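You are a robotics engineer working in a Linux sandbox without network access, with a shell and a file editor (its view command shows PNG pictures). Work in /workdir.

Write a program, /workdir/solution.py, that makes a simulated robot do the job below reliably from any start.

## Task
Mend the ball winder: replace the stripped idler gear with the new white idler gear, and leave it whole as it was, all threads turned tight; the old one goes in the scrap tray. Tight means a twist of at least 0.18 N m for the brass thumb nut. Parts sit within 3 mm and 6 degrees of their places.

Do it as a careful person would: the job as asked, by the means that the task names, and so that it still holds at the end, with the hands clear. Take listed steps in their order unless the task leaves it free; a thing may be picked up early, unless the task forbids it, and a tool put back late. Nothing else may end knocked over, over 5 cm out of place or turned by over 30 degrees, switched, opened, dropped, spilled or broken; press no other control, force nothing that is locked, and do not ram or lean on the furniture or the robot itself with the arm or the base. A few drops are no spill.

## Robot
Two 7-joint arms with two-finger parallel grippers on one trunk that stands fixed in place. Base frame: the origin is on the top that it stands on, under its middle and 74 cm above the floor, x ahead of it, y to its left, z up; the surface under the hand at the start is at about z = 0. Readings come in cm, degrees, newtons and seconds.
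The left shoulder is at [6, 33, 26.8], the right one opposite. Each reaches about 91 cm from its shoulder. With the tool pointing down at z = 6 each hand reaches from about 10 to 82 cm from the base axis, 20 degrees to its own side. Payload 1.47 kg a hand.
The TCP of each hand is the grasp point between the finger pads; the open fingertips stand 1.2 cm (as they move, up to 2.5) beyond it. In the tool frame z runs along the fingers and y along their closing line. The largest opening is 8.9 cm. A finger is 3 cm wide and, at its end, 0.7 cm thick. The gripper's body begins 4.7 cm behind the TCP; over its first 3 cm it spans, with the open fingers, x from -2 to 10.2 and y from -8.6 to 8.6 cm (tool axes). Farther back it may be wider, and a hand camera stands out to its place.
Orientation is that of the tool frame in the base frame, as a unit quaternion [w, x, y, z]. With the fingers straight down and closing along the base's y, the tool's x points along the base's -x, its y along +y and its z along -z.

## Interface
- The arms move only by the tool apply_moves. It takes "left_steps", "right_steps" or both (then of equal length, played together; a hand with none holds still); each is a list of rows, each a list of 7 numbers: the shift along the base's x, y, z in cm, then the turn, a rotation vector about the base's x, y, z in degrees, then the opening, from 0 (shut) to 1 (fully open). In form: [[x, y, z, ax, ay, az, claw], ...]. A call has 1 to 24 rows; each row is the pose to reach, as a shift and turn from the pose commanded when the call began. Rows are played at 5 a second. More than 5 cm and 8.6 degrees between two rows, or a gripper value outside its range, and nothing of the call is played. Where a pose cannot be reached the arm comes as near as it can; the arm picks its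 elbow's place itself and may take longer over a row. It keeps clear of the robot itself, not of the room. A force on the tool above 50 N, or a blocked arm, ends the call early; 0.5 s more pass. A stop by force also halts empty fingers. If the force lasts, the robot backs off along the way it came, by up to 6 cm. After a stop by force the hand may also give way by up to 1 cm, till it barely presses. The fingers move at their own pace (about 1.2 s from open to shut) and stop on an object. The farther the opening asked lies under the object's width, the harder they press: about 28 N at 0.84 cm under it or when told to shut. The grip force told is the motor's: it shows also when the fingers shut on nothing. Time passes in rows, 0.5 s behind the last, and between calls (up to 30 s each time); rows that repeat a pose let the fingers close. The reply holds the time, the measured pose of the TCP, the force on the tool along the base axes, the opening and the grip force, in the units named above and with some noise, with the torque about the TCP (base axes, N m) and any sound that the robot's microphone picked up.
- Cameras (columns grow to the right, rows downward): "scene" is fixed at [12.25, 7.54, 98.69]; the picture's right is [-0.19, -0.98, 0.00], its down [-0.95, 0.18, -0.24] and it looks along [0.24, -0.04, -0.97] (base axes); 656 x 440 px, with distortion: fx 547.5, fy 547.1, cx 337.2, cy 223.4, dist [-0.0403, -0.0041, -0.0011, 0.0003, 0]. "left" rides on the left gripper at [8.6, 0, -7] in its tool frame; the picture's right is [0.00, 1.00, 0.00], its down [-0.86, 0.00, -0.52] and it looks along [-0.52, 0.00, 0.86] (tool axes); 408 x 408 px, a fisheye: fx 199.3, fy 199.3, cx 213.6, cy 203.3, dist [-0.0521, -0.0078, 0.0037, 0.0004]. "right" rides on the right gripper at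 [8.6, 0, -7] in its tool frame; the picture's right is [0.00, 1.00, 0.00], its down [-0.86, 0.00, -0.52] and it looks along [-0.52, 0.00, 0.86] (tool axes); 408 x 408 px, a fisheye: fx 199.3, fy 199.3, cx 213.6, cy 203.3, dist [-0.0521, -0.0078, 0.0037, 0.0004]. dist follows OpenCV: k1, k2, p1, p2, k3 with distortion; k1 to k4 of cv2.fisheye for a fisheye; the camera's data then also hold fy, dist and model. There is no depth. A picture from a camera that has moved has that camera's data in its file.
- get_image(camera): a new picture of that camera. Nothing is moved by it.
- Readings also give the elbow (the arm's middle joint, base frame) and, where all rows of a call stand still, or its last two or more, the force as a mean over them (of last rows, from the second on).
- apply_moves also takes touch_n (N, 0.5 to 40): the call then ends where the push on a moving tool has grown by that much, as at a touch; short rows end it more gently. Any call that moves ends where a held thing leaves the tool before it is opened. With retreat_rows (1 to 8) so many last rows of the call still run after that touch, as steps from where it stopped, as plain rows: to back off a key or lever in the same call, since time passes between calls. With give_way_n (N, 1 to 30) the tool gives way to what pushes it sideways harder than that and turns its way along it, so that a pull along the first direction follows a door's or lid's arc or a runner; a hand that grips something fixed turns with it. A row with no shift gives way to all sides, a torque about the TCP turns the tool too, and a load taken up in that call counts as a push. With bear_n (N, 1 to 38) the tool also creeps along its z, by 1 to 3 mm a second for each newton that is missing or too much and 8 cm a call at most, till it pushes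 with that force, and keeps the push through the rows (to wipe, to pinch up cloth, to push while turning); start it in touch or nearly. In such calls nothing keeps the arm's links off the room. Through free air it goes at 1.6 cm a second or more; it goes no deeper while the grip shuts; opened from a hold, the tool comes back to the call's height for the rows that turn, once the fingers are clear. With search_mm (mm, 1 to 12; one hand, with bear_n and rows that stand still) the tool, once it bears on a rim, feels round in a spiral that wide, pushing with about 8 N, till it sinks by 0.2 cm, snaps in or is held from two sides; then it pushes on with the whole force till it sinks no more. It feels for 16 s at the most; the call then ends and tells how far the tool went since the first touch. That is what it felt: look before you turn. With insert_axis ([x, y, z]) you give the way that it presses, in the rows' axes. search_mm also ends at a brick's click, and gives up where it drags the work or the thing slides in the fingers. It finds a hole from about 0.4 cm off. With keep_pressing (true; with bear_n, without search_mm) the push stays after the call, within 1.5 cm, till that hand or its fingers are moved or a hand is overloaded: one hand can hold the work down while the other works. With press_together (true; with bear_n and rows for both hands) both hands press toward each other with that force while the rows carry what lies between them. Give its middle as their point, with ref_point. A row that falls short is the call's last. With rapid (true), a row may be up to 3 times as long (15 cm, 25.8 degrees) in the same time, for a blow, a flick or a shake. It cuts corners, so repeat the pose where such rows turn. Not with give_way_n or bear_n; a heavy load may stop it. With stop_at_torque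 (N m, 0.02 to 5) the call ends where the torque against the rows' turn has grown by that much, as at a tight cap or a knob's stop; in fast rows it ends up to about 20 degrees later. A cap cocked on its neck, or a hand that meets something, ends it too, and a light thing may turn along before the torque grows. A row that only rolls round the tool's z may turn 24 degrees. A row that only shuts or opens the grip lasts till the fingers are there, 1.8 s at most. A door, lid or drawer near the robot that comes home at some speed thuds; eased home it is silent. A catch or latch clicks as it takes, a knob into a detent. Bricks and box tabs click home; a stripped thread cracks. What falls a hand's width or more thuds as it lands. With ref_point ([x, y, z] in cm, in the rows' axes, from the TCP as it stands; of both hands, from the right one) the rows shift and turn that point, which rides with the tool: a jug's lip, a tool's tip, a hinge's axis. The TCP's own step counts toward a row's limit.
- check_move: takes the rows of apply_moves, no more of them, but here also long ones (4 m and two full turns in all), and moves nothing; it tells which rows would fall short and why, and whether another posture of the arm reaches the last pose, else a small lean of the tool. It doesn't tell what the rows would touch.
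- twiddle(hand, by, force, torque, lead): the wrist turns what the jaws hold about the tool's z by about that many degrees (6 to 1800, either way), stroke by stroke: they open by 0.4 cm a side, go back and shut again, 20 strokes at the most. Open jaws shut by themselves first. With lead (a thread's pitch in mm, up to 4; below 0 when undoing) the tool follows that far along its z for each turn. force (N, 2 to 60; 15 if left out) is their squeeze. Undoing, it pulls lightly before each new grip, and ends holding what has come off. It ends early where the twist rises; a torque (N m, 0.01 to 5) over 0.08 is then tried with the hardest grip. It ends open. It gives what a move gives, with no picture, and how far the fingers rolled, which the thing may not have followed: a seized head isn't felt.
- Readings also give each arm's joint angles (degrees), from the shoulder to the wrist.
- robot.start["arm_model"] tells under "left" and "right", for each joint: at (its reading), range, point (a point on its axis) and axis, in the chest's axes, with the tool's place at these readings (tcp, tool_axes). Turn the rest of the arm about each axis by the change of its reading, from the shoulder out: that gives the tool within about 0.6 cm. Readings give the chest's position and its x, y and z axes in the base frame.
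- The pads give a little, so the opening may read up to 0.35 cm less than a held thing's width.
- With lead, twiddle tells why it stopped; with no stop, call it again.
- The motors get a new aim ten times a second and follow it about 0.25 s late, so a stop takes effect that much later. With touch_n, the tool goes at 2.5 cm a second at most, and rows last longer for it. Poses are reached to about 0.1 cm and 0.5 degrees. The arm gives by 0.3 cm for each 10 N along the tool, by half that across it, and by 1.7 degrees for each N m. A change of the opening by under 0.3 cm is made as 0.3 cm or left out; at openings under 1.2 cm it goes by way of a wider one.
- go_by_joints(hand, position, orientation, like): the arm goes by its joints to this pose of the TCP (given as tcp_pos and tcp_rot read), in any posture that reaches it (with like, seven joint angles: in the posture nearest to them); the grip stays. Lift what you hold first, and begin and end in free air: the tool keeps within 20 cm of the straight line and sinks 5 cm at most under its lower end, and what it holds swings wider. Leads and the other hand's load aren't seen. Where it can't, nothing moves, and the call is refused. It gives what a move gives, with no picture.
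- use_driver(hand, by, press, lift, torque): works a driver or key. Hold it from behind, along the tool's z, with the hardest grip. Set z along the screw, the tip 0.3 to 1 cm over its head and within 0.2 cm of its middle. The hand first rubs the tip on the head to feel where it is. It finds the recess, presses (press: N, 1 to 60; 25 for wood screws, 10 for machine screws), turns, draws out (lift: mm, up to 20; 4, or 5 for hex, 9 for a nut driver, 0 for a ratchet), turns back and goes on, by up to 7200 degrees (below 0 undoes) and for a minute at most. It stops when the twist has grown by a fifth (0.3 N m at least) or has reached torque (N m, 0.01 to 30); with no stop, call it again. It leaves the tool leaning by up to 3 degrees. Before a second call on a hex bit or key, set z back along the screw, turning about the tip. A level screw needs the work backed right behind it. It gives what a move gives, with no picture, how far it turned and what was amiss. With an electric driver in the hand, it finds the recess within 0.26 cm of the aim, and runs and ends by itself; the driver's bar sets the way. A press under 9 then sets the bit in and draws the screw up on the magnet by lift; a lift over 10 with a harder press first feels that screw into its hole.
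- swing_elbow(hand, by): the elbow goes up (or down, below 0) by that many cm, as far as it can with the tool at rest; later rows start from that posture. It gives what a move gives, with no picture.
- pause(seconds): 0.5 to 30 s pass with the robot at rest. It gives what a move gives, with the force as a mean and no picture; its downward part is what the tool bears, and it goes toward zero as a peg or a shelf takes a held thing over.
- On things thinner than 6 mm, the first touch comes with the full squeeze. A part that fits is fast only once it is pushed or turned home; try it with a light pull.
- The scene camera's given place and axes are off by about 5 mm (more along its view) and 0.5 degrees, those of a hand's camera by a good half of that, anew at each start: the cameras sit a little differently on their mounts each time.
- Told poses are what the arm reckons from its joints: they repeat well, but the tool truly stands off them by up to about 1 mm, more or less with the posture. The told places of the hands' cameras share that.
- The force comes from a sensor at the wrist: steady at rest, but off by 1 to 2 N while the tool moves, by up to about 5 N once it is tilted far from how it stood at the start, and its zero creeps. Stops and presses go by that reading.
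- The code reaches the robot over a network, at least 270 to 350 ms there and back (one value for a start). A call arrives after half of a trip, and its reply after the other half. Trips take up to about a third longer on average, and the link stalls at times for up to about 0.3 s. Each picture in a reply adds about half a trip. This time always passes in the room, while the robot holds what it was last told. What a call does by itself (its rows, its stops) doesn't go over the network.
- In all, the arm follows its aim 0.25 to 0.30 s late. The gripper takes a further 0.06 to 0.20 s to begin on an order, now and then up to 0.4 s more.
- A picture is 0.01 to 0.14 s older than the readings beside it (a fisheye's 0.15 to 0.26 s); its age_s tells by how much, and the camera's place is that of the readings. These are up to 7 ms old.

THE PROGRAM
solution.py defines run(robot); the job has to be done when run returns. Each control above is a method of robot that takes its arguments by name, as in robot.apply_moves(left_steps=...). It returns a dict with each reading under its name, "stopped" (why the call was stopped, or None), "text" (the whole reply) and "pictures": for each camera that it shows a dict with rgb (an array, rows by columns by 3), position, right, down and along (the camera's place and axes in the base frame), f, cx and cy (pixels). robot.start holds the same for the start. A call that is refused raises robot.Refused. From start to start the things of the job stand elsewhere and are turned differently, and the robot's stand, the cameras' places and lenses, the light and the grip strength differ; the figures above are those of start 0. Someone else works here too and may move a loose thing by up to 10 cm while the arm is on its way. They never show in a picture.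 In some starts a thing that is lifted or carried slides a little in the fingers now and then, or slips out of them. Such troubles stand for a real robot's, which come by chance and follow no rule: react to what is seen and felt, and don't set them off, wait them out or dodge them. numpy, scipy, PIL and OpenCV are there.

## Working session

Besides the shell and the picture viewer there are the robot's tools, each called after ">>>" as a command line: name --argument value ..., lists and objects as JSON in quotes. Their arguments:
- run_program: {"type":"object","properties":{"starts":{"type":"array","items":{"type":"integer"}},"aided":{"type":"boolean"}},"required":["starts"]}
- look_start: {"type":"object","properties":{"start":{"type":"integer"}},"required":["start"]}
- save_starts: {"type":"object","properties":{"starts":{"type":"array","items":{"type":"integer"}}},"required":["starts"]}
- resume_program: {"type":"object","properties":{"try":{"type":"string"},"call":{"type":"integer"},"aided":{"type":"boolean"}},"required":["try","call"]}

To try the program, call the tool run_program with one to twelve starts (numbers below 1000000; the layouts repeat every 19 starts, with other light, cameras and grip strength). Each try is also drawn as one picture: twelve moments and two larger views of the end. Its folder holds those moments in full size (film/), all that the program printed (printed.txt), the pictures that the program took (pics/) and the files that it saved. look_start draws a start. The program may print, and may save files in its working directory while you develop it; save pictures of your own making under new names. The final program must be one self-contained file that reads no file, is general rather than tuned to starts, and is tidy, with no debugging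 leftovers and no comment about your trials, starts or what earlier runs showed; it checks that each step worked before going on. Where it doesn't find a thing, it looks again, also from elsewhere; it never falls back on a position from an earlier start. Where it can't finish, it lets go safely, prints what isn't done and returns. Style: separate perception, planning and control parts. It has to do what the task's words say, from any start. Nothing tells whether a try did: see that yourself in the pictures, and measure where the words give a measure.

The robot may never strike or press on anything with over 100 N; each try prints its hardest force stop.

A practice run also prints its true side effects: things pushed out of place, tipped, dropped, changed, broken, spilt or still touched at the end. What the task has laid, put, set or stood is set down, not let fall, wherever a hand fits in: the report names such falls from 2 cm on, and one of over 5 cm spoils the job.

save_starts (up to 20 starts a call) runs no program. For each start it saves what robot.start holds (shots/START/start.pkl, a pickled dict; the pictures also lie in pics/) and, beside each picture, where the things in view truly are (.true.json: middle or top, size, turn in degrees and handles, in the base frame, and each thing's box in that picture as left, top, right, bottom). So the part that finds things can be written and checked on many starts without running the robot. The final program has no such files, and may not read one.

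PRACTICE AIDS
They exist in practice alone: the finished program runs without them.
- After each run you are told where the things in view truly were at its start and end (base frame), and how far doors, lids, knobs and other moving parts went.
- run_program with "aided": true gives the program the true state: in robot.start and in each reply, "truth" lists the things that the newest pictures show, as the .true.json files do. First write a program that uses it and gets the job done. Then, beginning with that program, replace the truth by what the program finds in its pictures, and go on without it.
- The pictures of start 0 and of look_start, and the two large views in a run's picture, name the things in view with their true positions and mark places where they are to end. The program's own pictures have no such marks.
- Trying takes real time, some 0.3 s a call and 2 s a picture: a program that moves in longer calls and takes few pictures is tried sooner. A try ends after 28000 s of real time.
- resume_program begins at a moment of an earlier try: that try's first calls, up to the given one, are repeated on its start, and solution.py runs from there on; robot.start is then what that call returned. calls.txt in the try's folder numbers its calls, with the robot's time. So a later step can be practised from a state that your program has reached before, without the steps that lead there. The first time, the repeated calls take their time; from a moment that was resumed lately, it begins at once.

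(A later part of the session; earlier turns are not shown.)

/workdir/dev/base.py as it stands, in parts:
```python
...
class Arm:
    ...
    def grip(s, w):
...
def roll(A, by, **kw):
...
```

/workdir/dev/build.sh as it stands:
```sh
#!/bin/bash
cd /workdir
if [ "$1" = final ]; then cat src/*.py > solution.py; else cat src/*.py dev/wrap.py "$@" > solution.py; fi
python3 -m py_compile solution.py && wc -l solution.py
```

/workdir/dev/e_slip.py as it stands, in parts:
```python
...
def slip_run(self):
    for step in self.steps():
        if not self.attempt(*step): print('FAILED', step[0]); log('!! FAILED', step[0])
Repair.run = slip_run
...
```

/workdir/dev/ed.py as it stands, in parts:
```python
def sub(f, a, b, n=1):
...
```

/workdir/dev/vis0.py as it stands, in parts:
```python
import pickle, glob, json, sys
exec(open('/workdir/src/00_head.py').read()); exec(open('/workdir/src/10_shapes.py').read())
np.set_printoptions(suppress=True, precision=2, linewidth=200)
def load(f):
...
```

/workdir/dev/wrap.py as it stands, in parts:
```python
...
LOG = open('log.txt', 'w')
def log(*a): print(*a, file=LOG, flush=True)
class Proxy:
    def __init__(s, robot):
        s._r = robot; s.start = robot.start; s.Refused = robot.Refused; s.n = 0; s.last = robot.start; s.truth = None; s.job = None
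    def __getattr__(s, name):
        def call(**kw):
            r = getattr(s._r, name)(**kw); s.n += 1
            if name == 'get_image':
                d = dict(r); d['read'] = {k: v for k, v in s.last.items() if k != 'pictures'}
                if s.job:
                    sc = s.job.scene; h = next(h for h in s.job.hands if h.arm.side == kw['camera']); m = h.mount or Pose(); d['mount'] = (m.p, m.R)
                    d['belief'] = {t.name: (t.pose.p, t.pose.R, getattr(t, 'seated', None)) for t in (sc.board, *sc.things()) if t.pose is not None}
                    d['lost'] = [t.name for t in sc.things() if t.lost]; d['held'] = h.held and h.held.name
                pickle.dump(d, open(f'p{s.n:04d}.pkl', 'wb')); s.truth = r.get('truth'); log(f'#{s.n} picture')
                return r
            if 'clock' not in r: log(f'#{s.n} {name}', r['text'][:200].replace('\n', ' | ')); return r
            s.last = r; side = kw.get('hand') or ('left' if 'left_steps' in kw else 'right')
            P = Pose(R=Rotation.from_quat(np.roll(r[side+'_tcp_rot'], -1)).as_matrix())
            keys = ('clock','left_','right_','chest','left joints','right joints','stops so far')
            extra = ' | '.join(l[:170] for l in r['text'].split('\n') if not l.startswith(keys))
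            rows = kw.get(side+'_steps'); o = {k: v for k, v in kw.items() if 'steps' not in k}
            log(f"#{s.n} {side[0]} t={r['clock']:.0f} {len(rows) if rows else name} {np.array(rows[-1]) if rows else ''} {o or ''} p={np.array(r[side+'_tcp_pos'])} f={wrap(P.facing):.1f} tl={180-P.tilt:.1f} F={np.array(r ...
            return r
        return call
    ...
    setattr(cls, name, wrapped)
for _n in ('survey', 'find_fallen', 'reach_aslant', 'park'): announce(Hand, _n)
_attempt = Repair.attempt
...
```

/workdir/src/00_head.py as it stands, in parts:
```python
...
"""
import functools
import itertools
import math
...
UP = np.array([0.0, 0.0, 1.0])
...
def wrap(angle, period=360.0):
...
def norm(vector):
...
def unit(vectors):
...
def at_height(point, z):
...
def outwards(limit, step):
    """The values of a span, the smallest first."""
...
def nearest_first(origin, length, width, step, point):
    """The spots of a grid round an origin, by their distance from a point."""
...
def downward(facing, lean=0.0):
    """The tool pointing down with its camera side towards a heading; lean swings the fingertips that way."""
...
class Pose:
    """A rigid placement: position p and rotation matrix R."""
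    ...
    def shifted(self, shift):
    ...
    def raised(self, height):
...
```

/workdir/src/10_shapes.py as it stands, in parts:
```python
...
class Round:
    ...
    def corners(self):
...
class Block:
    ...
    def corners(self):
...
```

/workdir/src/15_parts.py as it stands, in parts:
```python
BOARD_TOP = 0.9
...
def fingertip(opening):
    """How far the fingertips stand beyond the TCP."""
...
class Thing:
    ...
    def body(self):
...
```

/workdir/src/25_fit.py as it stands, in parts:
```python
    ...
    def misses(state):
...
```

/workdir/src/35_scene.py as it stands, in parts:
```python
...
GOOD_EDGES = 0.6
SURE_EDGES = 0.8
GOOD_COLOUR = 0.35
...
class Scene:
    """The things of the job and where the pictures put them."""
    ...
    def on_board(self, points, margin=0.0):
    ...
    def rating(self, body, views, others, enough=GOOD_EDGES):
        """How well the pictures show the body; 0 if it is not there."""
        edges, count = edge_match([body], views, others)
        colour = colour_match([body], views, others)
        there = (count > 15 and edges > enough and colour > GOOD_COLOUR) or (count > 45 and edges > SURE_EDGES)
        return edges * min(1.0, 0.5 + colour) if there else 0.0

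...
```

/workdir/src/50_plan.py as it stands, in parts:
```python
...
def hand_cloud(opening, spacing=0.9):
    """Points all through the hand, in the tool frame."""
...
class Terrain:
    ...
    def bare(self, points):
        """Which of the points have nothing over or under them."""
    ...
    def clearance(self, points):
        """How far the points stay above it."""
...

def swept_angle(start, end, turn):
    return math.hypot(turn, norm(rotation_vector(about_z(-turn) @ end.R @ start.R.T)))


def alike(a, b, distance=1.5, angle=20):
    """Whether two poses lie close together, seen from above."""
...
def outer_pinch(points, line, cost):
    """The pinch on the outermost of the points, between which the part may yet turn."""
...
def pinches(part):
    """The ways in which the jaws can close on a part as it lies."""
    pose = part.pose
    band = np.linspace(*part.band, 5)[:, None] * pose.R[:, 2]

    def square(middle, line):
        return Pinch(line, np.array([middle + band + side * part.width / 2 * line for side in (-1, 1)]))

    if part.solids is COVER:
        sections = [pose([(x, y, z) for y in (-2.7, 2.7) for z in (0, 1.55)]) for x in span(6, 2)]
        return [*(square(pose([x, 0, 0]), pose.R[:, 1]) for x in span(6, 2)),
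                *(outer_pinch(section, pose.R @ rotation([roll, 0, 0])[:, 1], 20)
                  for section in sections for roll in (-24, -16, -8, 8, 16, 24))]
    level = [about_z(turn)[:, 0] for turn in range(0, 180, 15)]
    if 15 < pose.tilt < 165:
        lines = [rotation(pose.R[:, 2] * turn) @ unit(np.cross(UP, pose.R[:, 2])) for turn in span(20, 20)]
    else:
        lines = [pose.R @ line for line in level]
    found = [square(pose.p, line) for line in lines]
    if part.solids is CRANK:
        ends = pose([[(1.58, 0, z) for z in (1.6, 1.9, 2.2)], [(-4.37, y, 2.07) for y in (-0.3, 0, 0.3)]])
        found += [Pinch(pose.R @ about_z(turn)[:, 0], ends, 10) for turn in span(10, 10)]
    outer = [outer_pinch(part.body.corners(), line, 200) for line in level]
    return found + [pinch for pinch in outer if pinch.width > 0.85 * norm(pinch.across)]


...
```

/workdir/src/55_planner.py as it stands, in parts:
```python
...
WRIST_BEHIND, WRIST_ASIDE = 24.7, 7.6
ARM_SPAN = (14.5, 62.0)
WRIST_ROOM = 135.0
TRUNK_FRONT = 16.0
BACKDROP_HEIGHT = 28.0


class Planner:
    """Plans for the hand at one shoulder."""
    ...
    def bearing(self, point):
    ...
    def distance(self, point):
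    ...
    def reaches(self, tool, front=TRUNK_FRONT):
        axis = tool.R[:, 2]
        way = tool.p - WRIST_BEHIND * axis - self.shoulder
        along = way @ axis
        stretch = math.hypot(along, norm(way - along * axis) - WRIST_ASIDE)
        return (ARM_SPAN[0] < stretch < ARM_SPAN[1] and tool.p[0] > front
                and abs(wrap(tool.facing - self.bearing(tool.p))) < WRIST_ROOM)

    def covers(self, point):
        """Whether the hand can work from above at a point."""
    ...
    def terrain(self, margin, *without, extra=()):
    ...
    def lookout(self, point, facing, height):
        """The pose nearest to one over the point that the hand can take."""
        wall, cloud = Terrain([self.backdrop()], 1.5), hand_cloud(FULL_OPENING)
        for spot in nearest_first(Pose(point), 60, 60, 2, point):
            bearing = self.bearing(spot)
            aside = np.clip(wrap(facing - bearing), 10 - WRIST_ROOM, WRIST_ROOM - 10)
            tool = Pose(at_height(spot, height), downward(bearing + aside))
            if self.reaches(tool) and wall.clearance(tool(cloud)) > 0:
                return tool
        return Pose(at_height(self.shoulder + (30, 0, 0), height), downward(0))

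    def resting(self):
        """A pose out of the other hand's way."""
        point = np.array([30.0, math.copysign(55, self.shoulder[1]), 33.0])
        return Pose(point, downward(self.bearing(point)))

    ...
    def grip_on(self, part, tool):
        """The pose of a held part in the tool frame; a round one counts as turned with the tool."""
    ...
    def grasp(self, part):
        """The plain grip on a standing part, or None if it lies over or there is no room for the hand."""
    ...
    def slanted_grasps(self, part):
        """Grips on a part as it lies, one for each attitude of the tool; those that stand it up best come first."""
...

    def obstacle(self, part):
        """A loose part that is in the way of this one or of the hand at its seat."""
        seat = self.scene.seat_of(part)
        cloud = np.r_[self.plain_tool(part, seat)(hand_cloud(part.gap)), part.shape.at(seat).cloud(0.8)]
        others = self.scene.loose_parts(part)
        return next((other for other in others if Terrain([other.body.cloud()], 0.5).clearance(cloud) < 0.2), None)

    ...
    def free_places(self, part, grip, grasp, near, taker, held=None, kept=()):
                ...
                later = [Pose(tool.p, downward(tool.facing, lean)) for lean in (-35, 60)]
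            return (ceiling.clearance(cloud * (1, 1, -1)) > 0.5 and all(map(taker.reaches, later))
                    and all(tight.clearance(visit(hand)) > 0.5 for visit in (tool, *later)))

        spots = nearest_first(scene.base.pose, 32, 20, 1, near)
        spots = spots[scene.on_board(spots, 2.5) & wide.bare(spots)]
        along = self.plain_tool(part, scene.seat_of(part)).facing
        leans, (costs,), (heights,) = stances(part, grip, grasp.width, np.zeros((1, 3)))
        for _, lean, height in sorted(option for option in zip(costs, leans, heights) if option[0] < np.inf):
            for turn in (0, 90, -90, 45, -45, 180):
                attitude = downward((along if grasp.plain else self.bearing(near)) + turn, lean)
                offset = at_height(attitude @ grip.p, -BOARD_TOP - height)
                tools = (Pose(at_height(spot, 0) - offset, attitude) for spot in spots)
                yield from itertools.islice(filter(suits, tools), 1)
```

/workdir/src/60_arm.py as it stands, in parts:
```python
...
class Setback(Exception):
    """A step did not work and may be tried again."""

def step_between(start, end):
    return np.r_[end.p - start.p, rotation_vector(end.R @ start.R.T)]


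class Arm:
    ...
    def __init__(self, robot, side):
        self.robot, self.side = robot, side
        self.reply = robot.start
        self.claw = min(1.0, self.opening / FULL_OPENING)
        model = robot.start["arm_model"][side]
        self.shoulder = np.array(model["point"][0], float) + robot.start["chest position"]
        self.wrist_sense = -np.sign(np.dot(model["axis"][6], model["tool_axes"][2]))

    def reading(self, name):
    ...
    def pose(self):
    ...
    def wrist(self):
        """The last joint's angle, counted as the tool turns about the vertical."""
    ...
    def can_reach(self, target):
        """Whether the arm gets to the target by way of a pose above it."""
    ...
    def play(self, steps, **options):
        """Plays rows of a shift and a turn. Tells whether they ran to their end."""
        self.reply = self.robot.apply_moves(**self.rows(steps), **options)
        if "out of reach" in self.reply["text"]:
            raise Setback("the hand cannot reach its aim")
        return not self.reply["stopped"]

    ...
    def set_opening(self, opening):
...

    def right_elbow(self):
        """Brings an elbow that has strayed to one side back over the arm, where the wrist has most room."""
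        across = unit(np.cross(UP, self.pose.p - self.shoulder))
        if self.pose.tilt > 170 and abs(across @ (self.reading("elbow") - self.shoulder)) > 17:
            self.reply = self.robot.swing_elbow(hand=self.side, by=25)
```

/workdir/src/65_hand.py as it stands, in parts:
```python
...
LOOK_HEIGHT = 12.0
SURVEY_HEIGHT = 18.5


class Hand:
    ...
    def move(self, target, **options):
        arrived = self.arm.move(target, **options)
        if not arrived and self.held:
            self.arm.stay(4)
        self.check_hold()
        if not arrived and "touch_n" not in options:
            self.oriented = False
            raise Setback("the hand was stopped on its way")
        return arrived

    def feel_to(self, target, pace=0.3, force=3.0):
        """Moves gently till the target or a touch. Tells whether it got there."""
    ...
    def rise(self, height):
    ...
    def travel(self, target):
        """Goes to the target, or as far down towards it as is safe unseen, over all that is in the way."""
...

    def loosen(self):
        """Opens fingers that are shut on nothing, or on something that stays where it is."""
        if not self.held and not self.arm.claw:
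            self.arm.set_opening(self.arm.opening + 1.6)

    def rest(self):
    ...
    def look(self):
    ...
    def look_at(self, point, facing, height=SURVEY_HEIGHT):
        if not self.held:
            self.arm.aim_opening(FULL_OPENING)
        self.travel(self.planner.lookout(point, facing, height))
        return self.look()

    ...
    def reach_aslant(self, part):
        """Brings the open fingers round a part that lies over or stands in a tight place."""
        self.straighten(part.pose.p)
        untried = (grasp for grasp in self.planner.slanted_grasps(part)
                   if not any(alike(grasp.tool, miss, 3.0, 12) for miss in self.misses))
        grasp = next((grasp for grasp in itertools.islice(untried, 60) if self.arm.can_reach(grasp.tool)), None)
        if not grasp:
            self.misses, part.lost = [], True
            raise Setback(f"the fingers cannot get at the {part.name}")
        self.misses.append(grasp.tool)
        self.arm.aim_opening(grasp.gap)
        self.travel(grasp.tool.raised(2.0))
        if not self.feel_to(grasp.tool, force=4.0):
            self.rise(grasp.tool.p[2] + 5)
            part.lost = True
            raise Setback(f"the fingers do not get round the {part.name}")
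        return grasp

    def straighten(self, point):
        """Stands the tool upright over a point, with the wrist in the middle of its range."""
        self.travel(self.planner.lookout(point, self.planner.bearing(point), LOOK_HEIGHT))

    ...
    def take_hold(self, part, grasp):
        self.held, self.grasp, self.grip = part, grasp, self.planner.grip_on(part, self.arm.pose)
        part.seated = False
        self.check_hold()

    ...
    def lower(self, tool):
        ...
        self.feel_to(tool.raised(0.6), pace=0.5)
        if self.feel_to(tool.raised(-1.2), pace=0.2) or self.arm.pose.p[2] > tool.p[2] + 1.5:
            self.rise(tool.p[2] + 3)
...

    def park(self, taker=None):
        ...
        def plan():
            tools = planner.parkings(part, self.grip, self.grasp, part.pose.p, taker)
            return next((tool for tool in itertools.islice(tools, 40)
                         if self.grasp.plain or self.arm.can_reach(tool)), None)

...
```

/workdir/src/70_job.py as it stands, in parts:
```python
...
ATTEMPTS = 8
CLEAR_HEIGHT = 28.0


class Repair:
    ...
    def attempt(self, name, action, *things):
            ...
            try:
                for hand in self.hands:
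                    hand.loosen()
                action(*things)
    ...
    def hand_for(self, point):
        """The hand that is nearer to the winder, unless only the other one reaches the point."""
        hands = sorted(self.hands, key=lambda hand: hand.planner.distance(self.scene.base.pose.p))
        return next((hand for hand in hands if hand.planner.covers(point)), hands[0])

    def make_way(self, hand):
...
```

View /workdir/tmp/a.png

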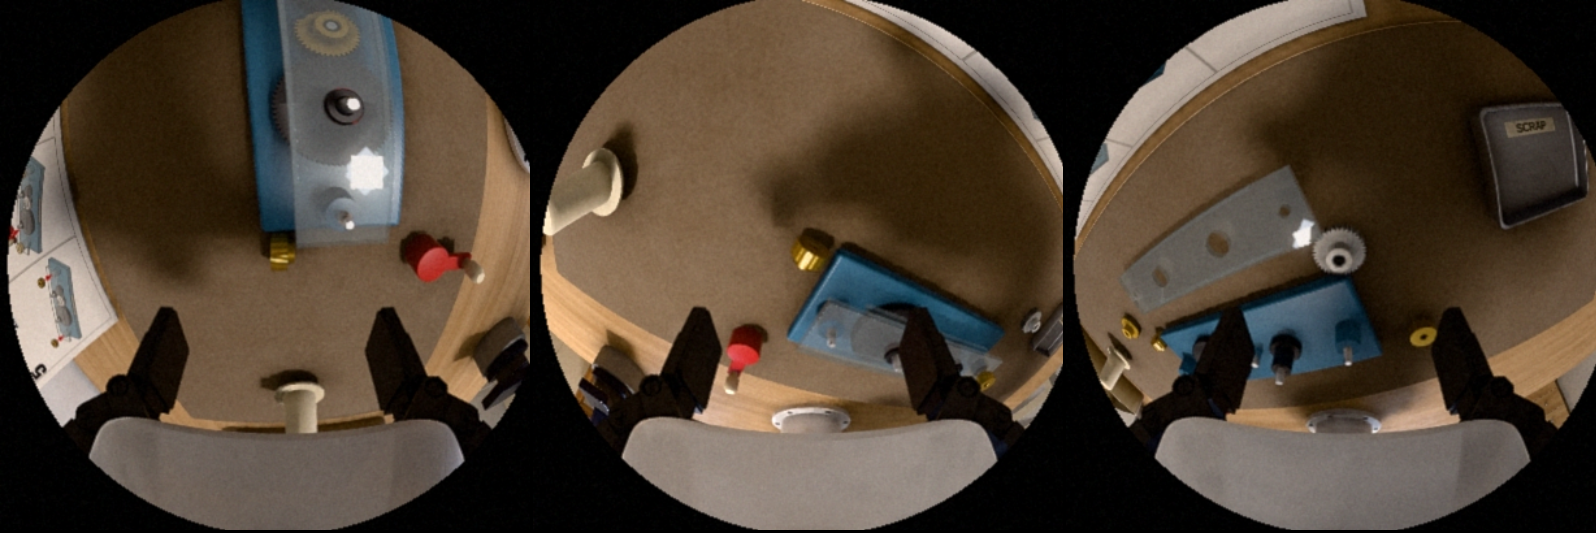

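```bash
cd /workdir && cat dev/ed.py && cat > tmp/p.py <<'E'
exec(open('/workdir/dev/ed.py').read())
sub('00_head.py','import functools\n','import contextlib\nimport functools\n')
sub('35_scene.py','SURE_EDGES = 0.8','SURE_EDGES = 0.72')
sub('35_scene.py','(count > 45 and edges > SURE_EDGES)','(count > 35 and edges > SURE_EDGES)')
sub('55_planner.py','''        way = tool.p - WRIST_BEHIND * axis - self.shoulder
        along = way @ axis
        stretch = math.hypot(along, norm(way - along * axis) - WRIST_ASIDE)
        return (ARM_SPAN[0] < stretch < ARM_SPAN[1] and tool.p[0] > front
                and abs(wrap(tool.facing - self.bearing(tool.p))) < WRIST_ROOM)
''','''        wrist = tool.p - WRIST_BEHIND * axis
        way = wrist - self.shoulder
        along = way @ axis
        stretch = math.hypot(along, norm(way - along * axis) - WRIST_ASIDE)
        return (ARM_SPAN[0] < stretch < ARM_SPAN[1] and min(tool.p[0], wrist[0]) > front
                and self.distance(wrist * (1, -1, 1)) > SHOULDER_ROOM
                and abs(wrap(tool.facing - self.bearing(tool.p))) < WRIST_ROOM)
''')
sub('55_planner.py','TRUNK_FRONT = 16.0\n','TRUNK_FRONT = 16.0\nSHOULDER_ROOM = 21.0\n')
sub('55_planner.py','''    def resting(self):
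''','''    def home(self):
        """A pose in free air straight ahead of the shoulder."""
        return Pose(at_height(self.shoulder + (27, 0, 0), 33), downward(0))

    def resting(self):
''')
sub('55_planner.py',"        return Pose(at_height(self.shoulder + (30, 0, 0), height), downward(0))\n","        return self.home()\n")
sub('55_planner.py','''    def obstacle(self, part):
''','''    def dragging(self, part):
        """The shut fingers on top of a hemmed-in part and the shift that draws it into the open, or None."""
        cloud, hand = part.body.cloud(0.4), hand_cloud(0, 0.45)
        top = cloud[cloud[:, 2] > cloud[:, 2].max() - 0.1].mean(axis=0)
        tight, wide = (self.terrain(margin, part) for margin in (0.25, 2.5))
        tools = [Pose(top + fingertip(0) * UP, downward(self.bearing(top) + turn)) for turn in outwards(120, 30)]
        for shift in nearest_first(Pose(), 9, 9, 1, np.zeros(3)):
            moved = cloud + shift
            if (norm(shift) > 2 and wide.bare(moved).all() and self.scene.on_board(moved, 1).all()
                    and tight.clearance(swept(cloud + 0.8 * unit(shift), shift)) > -0.3):
                for tool in filter(self.reaches, tools):
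                    if tight.clearance(swept(tool(hand), shift)) > 0.1:
                        return tool, shift
        return None

    def obstacle(self, part):
''')
sub('50_plan.py','''def swept_angle(''','''def swept(points, shift):
    return np.concatenate([points + share * shift for share in np.linspace(0, 1, 12)])


def swept_angle(''')
sub('50_plan.py','''    outer = [outer_pinch(part.body.corners(), line, 200) for line in level]
''','''    lines = level + [pose.R[:, 2]] * (60 < pose.tilt < 120)
    outer = [outer_pinch(part.body.corners(), line, 200) for line in lines]
''')
sub('60_arm.py','''def step_between''','''class OutOfReach(Setback):
    """The arm has come to the end of a joint, or up against the robot itself."""


def step_between''')
sub('60_arm.py','''        self.reply = robot.start
''','''        self.reply, self.stuck = robot.start, False
        self.posture = [*self.reading("joint angles")[:6].tolist(), 0.0]
''')
sub('60_arm.py','''        if "out of reach" in self.reply["text"]:
            raise Setback("the hand cannot reach its aim")
''','''        self.stuck = "out of reach" in self.reply["text"]
        if self.stuck:
            raise OutOfReach("the hand cannot reach its aim")
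''')
sub('60_arm.py','''    def right_elbow(self):''','''    def unfold(self, target):
        """Goes to the target by its joints, into the posture in which it began."""
        orientation = np.roll(Rotation.from_matrix(target.R).as_quat(), 1)
        self.stuck = False
        self.reply = self.robot.go_by_joints(hand=self.side, position=target.p.tolist(),
                                             orientation=orientation.tolist(), like=self.posture)

    def right_elbow(self):''')
sub('65_hand.py','''        arrived = self.arm.move(target, **options)
        if not arrived and self.held:''','''        try:
            arrived = self.arm.move(target, **options)
        except OutOfReach:
            self.misses.append(target)
            raise
        if not arrived and self.held:''')
sub('65_hand.py','''    def loosen(self):
        """Opens fingers that are shut on nothing, or on something that stays where it is."""
        if not self.held and not self.arm.claw:
            self.arm.set_opening(self.arm.opening + 1.6)
''','''    def get_free(self):
        """Opens fingers that are shut but carry nothing, and brings an arm that is stuck back into free air."""
        arm = self.arm
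        stuck = arm.stuck
        if not self.held and not arm.claw:
            arm.set_opening(arm.opening + 1.6)
        if stuck:
            with contextlib.suppress(OutOfReach):
                self.rise(CLEAR_HEIGHT)
            if arm.pose.p[2] > SURVEY_HEIGHT - 2:
                arm.unfold(self.planner.home())

    def untried(self, tool):
        return not any(alike(tool, miss, 3.0, 12) for miss in self.misses)
''')
sub('65_hand.py','SURVEY_HEIGHT = 18.5\n','SURVEY_HEIGHT = 18.5\nCLEAR_HEIGHT = 28.0\n')
sub('70_job.py','CLEAR_HEIGHT = 28.0\n','')
sub('70_job.py','hand.loosen()','hand.get_free()')
sub('65_hand.py','''        self.travel(self.planner.lookout(point, facing, height))
        return self.look()''','''        with contextlib.suppress(OutOfReach):
            self.travel(self.planner.lookout(point, facing, height))
        return self.look()''')
sub('65_hand.py','''        untried = (grasp for grasp in self.planner.slanted_grasps(part)
                   if not any(alike(grasp.tool, miss, 3.0, 12) for miss in self.misses))
''','''        untried = (grasp for grasp in self.planner.slanted_grasps(part) if self.untried(grasp.tool))
''')
sub('65_hand.py','''            self.misses, part.lost = [], True
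            raise Setback(f"the fingers cannot get at the {part.name}")
''','''            self.misses, part.lost = [], True
            self.drag(part)
            raise Setback(f"the fingers cannot get at the {part.name} where it lay")
''')
sub('65_hand.py','''        if not self.feel_to(grasp.tool, force=4.0):
            self.rise(grasp.tool.p[2] + 5)
            part.lost = True''','''        if not self.feel_to(grasp.tool, pace=0.15, force=4.0):
            self.rise(grasp.tool.p[2] + 5)
            part.lost = True''')
sub('65_hand.py','''    def straighten(self, point):''','''    def drag(self, part):
        """Draws a part into the open with the tips of the shut fingers, if there is a way."""
        way = self.planner.dragging(part)
        if way:
            tool, shift = way
            self.arm.set_opening(0)
            self.travel(tool.raised(1.0))
            if not self.feel_to(tool.raised(-0.6), pace=0.1, force=2.0):
                self.move(self.arm.pose.shifted(shift), pace=0.4, bear_n=3)
            self.rise(LOOK_HEIGHT)

    def straighten(self, point):''')
sub('65_hand.py','''        if self.feel_to(tool.raised(-1.2), pace=0.2) or self.arm.pose.p[2] > tool.p[2] + 1.5:''','''        pace = 0.2 if self.grasp.plain else 0.09
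        if self.feel_to(tool.raised(-1.2), pace=pace) or self.arm.pose.p[2] > tool.p[2] + 1.5:''')
sub('65_hand.py','''            return next((tool for tool in itertools.islice(tools, 40)
                         if self.grasp.plain or self.arm.can_reach(tool)), None)''','''            return next((tool for tool in itertools.islice(tools, 40)
                         if self.untried(tool) and (self.grasp.plain or self.arm.can_reach(tool))), None)''')
sub('65_hand.py','''        self.held, self.grasp, self.grip = part, grasp, self.planner.grip_on(part, self.arm.pose)
''','''        self.held, self.grasp, self.grip = part, grasp, self.planner.grip_on(part, self.arm.pose)
        self.misses = []
''')
sub('70_job.py','''        """The hand that is nearer to the winder, unless only the other one reaches the point."""
        hands = sorted(self.hands, key=lambda hand: hand.planner.distance(self.scene.base.pose.p))
        return next((hand for hand in hands if hand.planner.covers(point)), hands[0])
''','''        """Of the hands that cover a point, the one nearer to the winder; if none does, the one nearer to it."""
        able = [hand for hand in self.hands if hand.planner.covers(point)]
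        aim = self.scene.base.pose.p if able else point
        return min(able or self.hands, key=lambda hand: hand.planner.distance(aim))
''')
E
python3 tmp/p.py && sed -i "s/'reach_aslant', 'park'/'reach_aslant', 'park', 'drag'/" dev/wrap.py && cat > tmp/v.py <<'E'
exec(open('/workdir/dev/lib.py').read())
def scene_at(f):
    r=pickle.load(open(f,'rb')); sc=Scene()
    for t in (sc.board,sc.base,sc.tray,*sc.parts):
        if t.name in r['belief']:
            p,R,s=r['belief'][t.name]; t.pose=Pose(p,R)
            if s is not None: t.seated=s
    return sc
import re
L=open('/workdir/runs/020_start10/log.txt').read().split('\n')
for line,name in ((415,'nut by the crank'),(1155,'white gear')):
    n=next(int(m.group(1)) for l in L[line:] if (m:=re.match(r'#(\d+) picture',l)))
    sc=scene_at(f'/workdir/runs/020_start10/p{n:04d}.pkl'); part=next(p for p in sc.parts if p.name==name); pl=Planner(sc,np.array([6,-33,26.8]))
    t=time.time(); G=list(itertools.islice(pl.slanted_grasps(part),10)); print(name,part.pose.p,part.pose.tilt,len(G),[(g.width,round(g.tool.facing),round(180-g.tool.tilt)) for g in G[:4]],time.time()-t)
    t=time.time(); d=pl.dragging(part); print(d and (d[0].p,d[0].facing,d[1]),time.time()-t)
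E
python3 tmp/v.py; OMP_NUM_THREADS=1 python3 dev/t4.py | cut -c1-230
```

```text
def sub(f, a, b, n=1):
    f = '/workdir/src/' + f; s = open(f).read(); assert a in s, (f, a); open(f, 'w').write(s.replace(a, b) if n == 0 else s.replace(a, b, n))
nut by the crank [ 33.26 -19.17   1.97] 91.53229221560318 10 [(1.6, 87, 2), (1.6, 267, 2), (1.6, 87, 5), (1.6, 267, 5)] 0.29020118713378906
(array([ 34.3 , -19.18,   5.72]), 56.02268078685033, array([0., 3., 0.])) 0.025066614151000977
white gear [ 37.1  -45.07   0.9 ] 1.4787793334710982e-06 0 [] 0.5290405750274658
(array([ 37.1 , -45.07,   5.45]), -21.21701918670766, array([ 1., -7.,  0.])) 0.04331040382385254
0 con W at [-10.18   2.65   3.23] tilt 102: [30 f105 l-30 r0 w3.4 x0.6 d0.3 -> f-40 l70 t2 z0.0 19cm] plain 2s
3 con W at [-13.67   6.05   3.19] tilt 107: [30 f-100 l0 r0 w3.4 x-0.0 d1.0 -> f-7 l-15 t92 z0.0 25cm] [30 f-7 l55 r0 w3.4 x0.0 d0.8 -> f0 l-37 t0 z-0.0 0cm] plain 1s
4 con W at [ 5.34 -4.57  3.23] tilt 102: [30 f-2 l0 r0 w3.4 x0.0 d1.1 -> f41 l10 t92 z-0.0 24cm] [30 f40 l-25 r0 w3.4 x-0.3 d0.9 -> f-0 l67 t0 z0.0 8cm] plain 2s
5 con W at [-23.21 -15.63   2.3 ] tilt 102: [30 f-24 l60 r20 w3.4 x-0.9 d0.9 -> f-18 l-40 t3 z-0.0 13cm] plain 1s
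2 cov W at [4.05 0.88 1.44] tilt 32: [2 f-57 l-5 r16 w5.6 x0.9 d0.5 -> f-24 l0 t17 z0.0 16cm] plain 3s
3 cov W at [-4.84  1.52  1.45] tilt 32: [30 f-122 l5 r-16 w5.6 x-0.3 d0.5 -> f81 l0 t17 z0.0 20cm] plain 2s
5 cov W at [-5.75 -0.47  0.84] tilt 19: [30 f-43 l0 r-19 w5.4 x-0.0 d0.3 -> f-38 l0 t0 z1.0 22cm] plain 1s
9 cov W at [ 6.63 -0.8   1.44] tilt 32: [30 f-73 l0 r16 w5.6 x-0.0 d0.9 -> f-47 l-5 t17 z-0.0 26cm] plain 1s
1 cra W at [12.43 -2.87  1.54] tilt 91: [14 f35 l45 r0 w3.2 x-0.0 d0.2 -> f61 l45 t91 z0.0 24cm] [30 f57 l-15 r3 w5.9 x-0.5 d0.8 -> f-6 l70 t6 z0.0 4cm] plain 2s
12 cra W at [11.12 -8.49  1.56] tilt 90: [29 f-44 l0 r-20 w3.2 x1.5 d0.4 -> f130 l0 t90 z-0.0 27cm] [30 f126 l-20 r7 w6.0 x-0.4 d0.5 -> f-86 l70 t0 z0.1 50cm] plain 2s
3 cra W at [11.19 -3.96  0.57] tilt 23: [30 f-127 l0 r0 w3.2 x0.0 d0.6 -> f-42 l-23 t0 z0.0 29cm] plain 2s
4 cra W at [12.41  3.67  1.48] tilt 90: [13 f132 l0 r0 w3.2 x-1.2 d1.0 -> f67 l0 t90 z0.0 18cm] [30 f70 l35 r20 w3.2 x-0.3 d0.0 -> f-9 l-40 t15 z-0.0 11cm] plain 3s
5 cra W at [13.59  0.94  2.81] tilt 154: [23 f127 l5 r9 w3.2 x-0.6 d0.4 -> f57 l-40 t110 z0.1 26cm] [30 f59 l0 r0 w3.2 x-0.3 d0.9 -> f91 l-20 t90 z0.0 1cm] [30 f90 l0 r0 w3.2 x-1.2 d1.0 -> f90 l0 t90 z-0.0 0cm] STUCK
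0 nut W at [  3.13 -14.71   1.29] tilt 97: [8 f-43 l0 r7 w1.6 x0.9 d0.6 -> f-56 l0 t90 z0.0 40cm] [30 f34 l-5 r0 w2.5 x-0.6 d0.9 -> f-0 l70 t15 z0.1 0cm] plain 1s
0 nut W at [ 6.25 -7.92  0.  ] tilt 0: [30 f37 l0 r-0 w2.5 x-0.6 d0.6 -> f17 l0 t0 z-0.0 14cm] plain 2s
1 nut W at [11.74 -2.41  1.49] tilt 179: [30 f116 l0 r-0 w2.5 x-0.3 d0.3 -> f55 l70 t109 z0.0 30cm] [30 f53 l-35 r0 w2.5 x0.0 d0.4 -> f-3 l70 t4 z0.6 4cm] plain 1s
12 nut W at [8.6  9.77 1.51] tilt 179: [30 f113 l0 r-0 w2.5 x-0.3 d0.3 -> f69 l70 t109 z0.0 19cm] [30 f-115 l70 r0 w2.5 x-0.6 d0.4 -> f-2 l-35 t4 z0.6 2cm] plain 1s
2 nut W at [6.68 6.54 1.15] tilt 90: [30 f62 l-5 r0 w2.5 x-0.9 d0.7 -> f-19 l70 t15 z-0.0 13cm] plain 1s
3 nut W at [5.71 4.89 0.47] tilt 47: [17 f-22 l30 r0 w2.7 x-0.6 d0.6 -> f68 l-20 t90 z0.1 16cm] [30 f42 l-5 r0 w2.5 x-0.6 d1.0 -> f-5 l70 t15 z0.1 6cm] plain 2s
4 nut W at [-5.1   5.14  1.16] tilt 93: [10 f-27 l0 r0 w2.5 x0.9 d0.9 -> f61 l0 t93 z-0.0 16cm] [30 f-119 l-5 r0 w2.5 x-0.9 d0.9 -> f4 l70 t18 z0.0 9cm] plain 1s
5 nut W at [  1.78 -18.27   1.47] tilt 179: [30 f124 l0 r-0 w2.5 x-0.3 d0.3 -> f-77 l70 t109 z-0.0 51cm] [30 f110 l70 r0 w2.5 x-0.6 d0.4 -> f0 l-35 t4 z0.6 0cm] plain 1s
9 nut W at [  3.42 -14.88   1.88] tilt 144: [30 f-23 l0 r12 w2.5 x-0.9 d0.2 -> f20 l55 t91 z0.0 39cm] [30 f19 l-5 r0 w2.5 x-0.6 d0.9 -> f1 l70 t16 z0.1 4cm] plain 2s
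0 whi W at [ 2.48 -6.54  3.71] tilt 128: [30 f57 l-20 r-16 w3.4 x-0.9 d0.5 -> f17 l70 t40 z0.0 19cm] plain 4s
12 whi W at [11.83 -2.38  1.94] tilt 130: [30 f-23 l50 r0 w3.5 x-0.3 d0.6 -> f-44 l-35 t45 z0.0 30cm] plain 1s
3 whi W at [-9.79 -7.17  0.84] tilt 29: [30 f-16 l-10 r0 w3.4 x0.9 d0.6 -> f-39 l-39 t0 z0.4 27cm] plain 1s
```

```bash
cd /workdir && cat > tmp/p.py <<'E'
exec(open('/workdir/dev/ed.py').read())
sub('55_planner.py','''        for _, lean, height in sorted(option for option in zip(costs, leans, heights) if option[0] < np.inf):
            for turn in (0, 90, -90, 45, -45, 180):
                attitude = downward((along if grasp.plain else self.bearing(near)) + turn, lean)
                offset = at_height(attitude @ grip.p, -BOARD_TOP - height)
                tools = (Pose(at_height(spot, 0) - offset, attitude) for spot in spots)
                yield from itertools.islice(filter(suits, tools), 1)
''','''
        def nearest(lean, height):
            for turn in (0, 90, -90, 45, -45, 180):
                attitude = downward((along if grasp.plain else self.bearing(near)) + turn, lean)
                offset = at_height(attitude @ grip.p, -BOARD_TOP - height)
                tools = (Pose(at_height(spot, 0) - offset, attitude) for spot in spots)
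                yield from itertools.islice(filter(suits, tools), 1)

        for _, lean, height in sorted(option for option in zip(costs, leans, heights) if option[0] < np.inf):
            found = nearest(lean, height)
            yield from found if grasp.plain else sorted(found, key=lambda tool: norm(tool.p - near))
''')
E
python3 tmp/p.py && python3 - <<'E'
s=open('/workdir/dev/e_slip.py').read()
s=s.replace("log('!! FAILED', step[0])","log('!! FAILED', step[0]); return")
open('/workdir/dev/e_slip.py','w').write(s)
s=open('/workdir/dev/wrap.py').read()
s=s.replace("class Proxy:","_print = print\ndef log(*a): _print(*a, file=LOG, flush=True)\n_said = []\ndef print(t, *a):\n    if t not in _said: _said.append(t); _print(t, *a)\nclass Proxy:").replace("def log(*a): print(*a, file=LOG, flush=True)\n","")
open('/workdir/dev/wrap.py','w').write(s)
E
OMP_NUM_THREADS=1 python3 dev/t4.py | cut -c1-200 | grep -E "nut|STUCK|NO"; dev/build.sh dev/e_slip.py
```

```text
0 nut W at [  3.13 -14.71   1.29] tilt 97: [8 f-43 l0 r7 w1.6 x0.9 d0.6 -> f-29 l0 t90 z0.0 14cm] [30 f60 l-5 r0 w2.5 x-0.6 d0.9 -> f-0 l70 t15 z0.1 2cm] plain 2s
0 nut W at [ 6.25 -7.92  0.  ] tilt 0: [30 f37 l0 r-0 w2.5 x-0.6 d0.6 -> f-41 l0 t0 z0.0 9cm] plain 1s
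1 nut W at [11.74 -2.41  1.49] tilt 179: [30 f116 l0 r-0 w2.5 x-0.3 d0.3 -> f-73 l70 t109 z0.0 25cm] [30 f117 l70 r0 w2.5 x-0.6 d0.5 -> f-81 l-35 t4 z0.6 4cm] plain 2s
12 nut W at [8.6  9.77 1.51] tilt 179: [30 f113 l0 r-0 w2.5 x-0.3 d0.3 -> f69 l70 t109 z0.0 19cm] [30 f-115 l70 r0 w2.5 x-0.6 d0.4 -> f-2 l-35 t4 z0.6 2cm] plain 2s
2 nut W at [6.68 6.54 1.15] tilt 90: [30 f62 l-5 r0 w2.5 x-0.9 d0.7 -> f-61 l70 t15 z-0.0 10cm] plain 1s
3 nut W at [5.71 4.89 0.47] tilt 47: [17 f-22 l30 r0 w2.7 x-0.6 d0.6 -> f68 l-20 t90 z0.1 16cm] [30 f42 l-5 r0 w2.5 x-0.6 d1.0 -> f-91 l70 t15 z0.1 0cm] plain 2s
4 nut W at [-5.1   5.14  1.16] tilt 93: [10 f-27 l0 r0 w2.5 x0.9 d0.9 -> f61 l0 t93 z-0.0 16cm] [30 f-119 l-5 r0 w2.5 x-0.9 d0.9 -> f44 l70 t18 z0.0 2cm] plain 1s
5 nut W at [  1.78 -18.27   1.47] tilt 179: [30 f124 l0 r-0 w2.5 x-0.3 d0.3 -> f117 l70 t109 z-0.0 46cm] [30 f-70 l70 r0 w2.5 x-0.6 d0.4 -> f87 l-35 t4 z0.6 0cm] plain 1s
9 nut W at [  3.42 -14.88   1.88] tilt 144: [30 f-23 l0 r12 w2.5 x-0.9 d0.2 -> f20 l55 t91 z0.0 39cm] [30 f19 l-5 r0 w2.5 x-0.6 d0.9 -> f-92 l70 t16 z0.1 0cm] plain 1s
2278 solution.py
```

>>> run_program --starts '[1,2,5,10]' --aided true

```text
start 1: the program ran to its end; ended at 447 s after 195 calls; force stops 2, the hardest at 52 N; side effects: bw cone is still touched; picture: runs/021_start1/film.png
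truly, at the start (base frame, cm): drive gear middle [35.5, -23.8, 4.2], turned -90.0 degrees; cone pinion middle [35.5, -32.2, 4.2], turned -90.0 degrees; white idler gear middle [39.5, -48.2, 2.0], turned 156.0 degrees; gear cover middle [35.5, -28.0, 4.6], turned -90.0 degrees; brass thumb nut middle [35.5, -17.8, 6.2], turned -90.0 degrees; brass thumb nut middle [35.5, -38.2, 6.2], turned -90.0 degrees; winder crank middle [34.1, -23.8, 8.1], turned -90.0 degrees; winding cone middle [35.5, -32.2, 10.1], turned -90.0 degrees; stripped idler gear middle [35.5, -29.0, 3.7], turned -90.0 degrees; scrap tray top [44.5, -58.0, 1.3], turned -90.0 degrees; scrap tray middle [44.5, -58.0, 1.9], turned -90.0 degrees; ball winder base middle [35.5, -28.0, 4.0], turned -90.0 degrees; brown project board middle [38.5, -28.0, 0.5], turned -90.0 degrees; winder leaflet middle [67.5, -28.0, 13.3], turned -90.0 degrees
truly, at the end (base frame, cm): drive gear middle [35.5, -23.8, 4.2], turned -90.0 degrees; cone pinion middle [35.5, -32.2, 4.2], turned -90.0 degrees; white idler gear middle [39.5, -48.2, 2.0], turned 156.0 degrees; gear cover middle [35.5, -28.0, 4.6], turned -90.0 degrees; brass thumb nut middle [35.5, -17.8, 6.2], turned -90.0 degrees; brass thumb nut middle [35.5, -38.2, 6.2], turned -83.0 degrees; winder crank middle [34.1, -23.8, 8.1], turned -90.0 degrees; winding cone middle [27.5, -43.1, 11.0], turned -172.0 degrees; stripped idler gear middle [35.5, -29.0, 3.7], turned -90.0 degrees; scrap tray top [44.5, -58.0, 1.3], turned -90.0 degrees; ball winder base middle [35.5, -28.0, 4.0], turned -90.0 degrees; brown project board middle [38.5, -28.0, 0.5], turned -90.0 degrees; scrap tray middle [44.5, -58.0, 1.9], turned -90.0 degrees; yellow jumper middle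 [36.2, 33.6, 2.8], its own corners (two of the hem, then the upper outer ends) [[45.9, 32.3, 1.0], [27.7, 24.6, 0.8], [31.6, 32.0, 0.8], [35.7, 39.0, 0.9]], the middle of its top edge [37.7, 26.8, 0.6], 20% lying open; canvas basket middle [36.0, 33.4, 3.5], turned -90.0 degrees; winder leaflet middle [67.5, -28.0, 13.3], turned -90.0 degrees
While drop cone 0: the cone slipped out of the fingers
While drop cone 0: the cone did not meet its place
While drop cone 0: the hand was stopped on its way
While drop cone 0: the fingers do not get round the cone
While drop cone 0: the hand cannot reach its aim
FAILED drop cone 0
time 446.9 calls 195

start 2: the program ran to its end; ended at 1024 s after 497 calls; force stops 0; side effects: none; picture: runs/021_start2/film.png
truly, at the start (base frame, cm): drive gear middle [35.5, 16.2, 4.2], turned -90.0 degrees; cone pinion middle [35.5, 7.8, 4.2], turned -90.0 degrees; white idler gear middle [36.9, -9.0, 2.0], turned 178.0 degrees; gear cover middle [35.5, 12.0, 4.6], turned -90.0 degrees; brass thumb nut middle [35.5, 22.2, 6.2], turned -90.0 degrees; brass thumb nut middle [35.5, 1.8, 6.2], turned -90.0 degrees; winder crank middle [34.1, 16.2, 8.1], turned -90.0 degrees; winding cone middle [35.5, 7.8, 10.1], turned -90.0 degrees; stripped idler gear middle [35.5, 11.0, 3.7], turned -90.0 degrees; scrap tray top [44.5, -18.0, 1.3], turned -90.0 degrees; scrap tray middle [44.5, -18.0, 1.9], turned -90.0 degrees; ball winder base middle [35.5, 12.0, 4.0], turned -90.0 degrees; brown project board middle [38.5, 12.0, 0.5], turned -90.0 degrees; winder leaflet middle [67.5, 12.0, 13.3], turned -90.0 degrees
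truly, at the end (base frame, cm): drive gear middle [35.5, 16.2, 4.2], turned -90.0 degrees; cone pinion middle [35.5, 7.8, 4.2], turned -90.0 degrees; white idler gear middle [36.9, -9.0, 2.0], turned 178.0 degrees; gear cover middle [35.5, 12.0, 4.6], turned -90.0 degrees; brass thumb nut middle [36.6, 26.9, 1.7], turned 179.0 degrees; brass thumb nut middle [35.5, 1.8, 6.2], turned -90.0 degrees; winder crank middle [26.2, 27.0, 3.3], turned -90.0 degrees; winding cone middle [26.4, -2.8, 5.3], turned 19.0 degrees; stripped idler gear middle [35.5, 11.0, 3.7], turned -90.0 degrees; scrap tray top [44.5, -18.0, 1.3], turned -90.0 degrees; ball winder base middle [35.5, 12.0, 4.0], turned -90.0 degrees; brown project board middle [38.5, 12.0, 0.5], turned -90.0 degrees; winder leaflet middle [67.5, 12.0, 13.3], turned -90.0 degrees
While drop crank 0: the hand cannot reach its aim
While drop nut by the crank 1: the fingers do not get round the nut by the crank
FAILED drop nut by the crank 1
time 1023.4 calls 497

start 5: the program ran to its end; ended at 3250 s after 1275 calls; force stops 0; side effects: bw worn is still touched; bw base is still touched; picture: runs/021_start5/film.png
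truly, at the start (base frame, cm): drive gear middle [35.5, 16.2, 4.2], turned -90.0 degrees; cone pinion middle [35.5, 7.8, 4.2], turned -90.0 degrees; white idler gear middle [45.3, 9.0, 2.0], turned -95.0 degrees; gear cover middle [35.5, 12.0, 4.6], turned -90.0 degrees; brass thumb nut middle [35.5, 22.2, 6.2], turned -90.0 degrees; brass thumb nut middle [35.5, 1.8, 6.2], turned -90.0 degrees; winder crank middle [34.1, 16.2, 8.1], turned -90.0 degrees; winding cone middle [35.5, 7.8, 10.1], turned -90.0 degrees; stripped idler gear middle [35.5, 11.0, 3.7], turned -90.0 degrees; scrap tray top [44.5, -18.0, 1.3], turned -90.0 degrees; ball winder base middle [35.5, 12.0, 4.0], turned -90.0 degrees; brown project board middle [38.5, 12.0, 0.5], turned -90.0 degrees; scrap tray middle [44.5, -18.0, 1.9], turned -90.0 degrees; winder leaflet middle [68.0, 7.1, 13.3], turned -90.0 degrees
truly, at the end (base frame, cm): drive gear middle [35.1, 16.0, 4.2], turned -92.0 degrees; cone pinion middle [34.8, 7.6, 4.2], turned -92.0 degrees; white idler gear middle [45.2, 9.0, 2.0], turned -95.0 degrees; gear cover middle [46.6, 42.9, 1.7], turned 104.0 degrees; brass thumb nut middle [42.3, -3.0, 1.7], turned -138.0 degrees; winder crank middle [32.7, -7.7, 3.3], turned 169.0 degrees; winding cone middle [40.8, 32.6, 3.3], turned -174.0 degrees; stripped idler gear middle [23.8, -14.8, 5.6], turned -151.0 degrees; scrap tray top [44.4, -18.0, 1.3], turned -90.0 degrees; scrap tray middle [44.4, -18.0, 1.9], turned -90.0 degrees; ball winder base middle [35.0, 11.8, 4.0], turned -92.0 degrees; brown project board middle [38.5, 12.0, 0.5], turned -90.0 degrees
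While drop cone 0: the cone is nowhere to be seen
While drop cone 0: the hand cannot reach its aim
While drop cone 0: it found no way there; nothing moved
While drop nut by the crank 0: the hand cannot reach its aim
While drop stripped gear 0: the hand cannot reach its aim
While drop stripped gear 0: the hand was stopped on its way
FAILED drop stripped gear 0
time 3249.4 calls 1274

start 10: the program ran to its end; ended at 1732 s after 803 calls; force stops 0; side effects: none; picture: runs/021_start10/film.png
truly, at the start (base frame, cm): drive gear middle [30.5, -28.8, 4.2], turned -90.0 degrees; cone pinion middle [30.5, -37.2, 4.2], turned -90.0 degrees; white idler gear middle [38.3, -50.7, 2.0], turned 88.0 degrees; gear cover middle [30.5, -33.0, 4.6], turned -90.0 degrees; brass thumb nut middle [30.5, -22.8, 6.2], turned -90.0 degrees; brass thumb nut middle [30.5, -43.2, 6.2], turned -90.0 degrees; winder crank middle [29.1, -28.8, 8.1], turned -90.0 degrees; winding cone middle [30.5, -37.2, 10.1], turned -90.0 degrees; stripped idler gear middle [30.5, -34.0, 3.7], turned -90.0 degrees; scrap tray top [39.5, -63.0, 1.3], turned -90.0 degrees; winder leaflet middle [62.6, -32.3, 13.3], turned -90.0 degrees; scrap tray middle [39.5, -63.0, 1.9], turned -90.0 degrees; ball winder base middle [30.5, -33.0, 4.0], turned -90.0 degrees; brown project board middle [33.5, -33.0, 0.5], turned -90.0 degrees
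truly, at the end (base frame, cm): drive gear middle [30.5, -28.7, 4.2], turned -90.0 degrees; cone pinion middle [30.5, -37.1, 4.2], turned -90.0 degrees; white idler gear middle [37.6, -50.8, 2.0], turned 139.0 degrees; gear cover middle [41.6, -32.9, 1.7], turned -89.0 degrees; brass thumb nut middle [29.5, -17.0, 1.7], turned 57.0 degrees; brass thumb nut middle [33.3, -6.7, 1.7], turned 112.0 degrees; winder crank middle [21.2, -17.9, 3.3], turned -90.0 degrees; winding cone middle [20.5, -55.0, 5.3], turned 155.0 degrees; stripped idler gear middle [30.5, -50.0, 2.0], turned 131.0 degrees; scrap tray top [39.5, -63.0, 1.3], turned -90.0 degrees; scrap tray middle [39.5, -63.0, 1.9], turned -90.0 degrees; brown project board middle [33.5, -33.0, 0.5], turned -90.0 degrees; ball winder base middle [30.5, -32.9, 4.0], turned -90.0 degrees; winder leaflet middle [62.6, -32.3, 13.3], turned -90.0 degrees; yellow jumper middle [31.2, 28.6, 2.8], its own corners (two of the hem, then the upper outer ends) [[40.9, 27.3, 1.0], [22.7, 19.6, 0.8], [26.6, 27.0, 0.8], [30.7, 34.0, 0.9]], the middle of its top edge [32.7, 21.8, 0.6], 20% lying open; canvas basket middle [31.0, 28.4, 3.5], turned -90.0 degrees
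While drop cone 0: the cone slipped out of the fingers
While drop crank 0: the hand cannot reach its aim
While drop white gear 0: there is no room for the white gear
time 1731.8 calls 803
```

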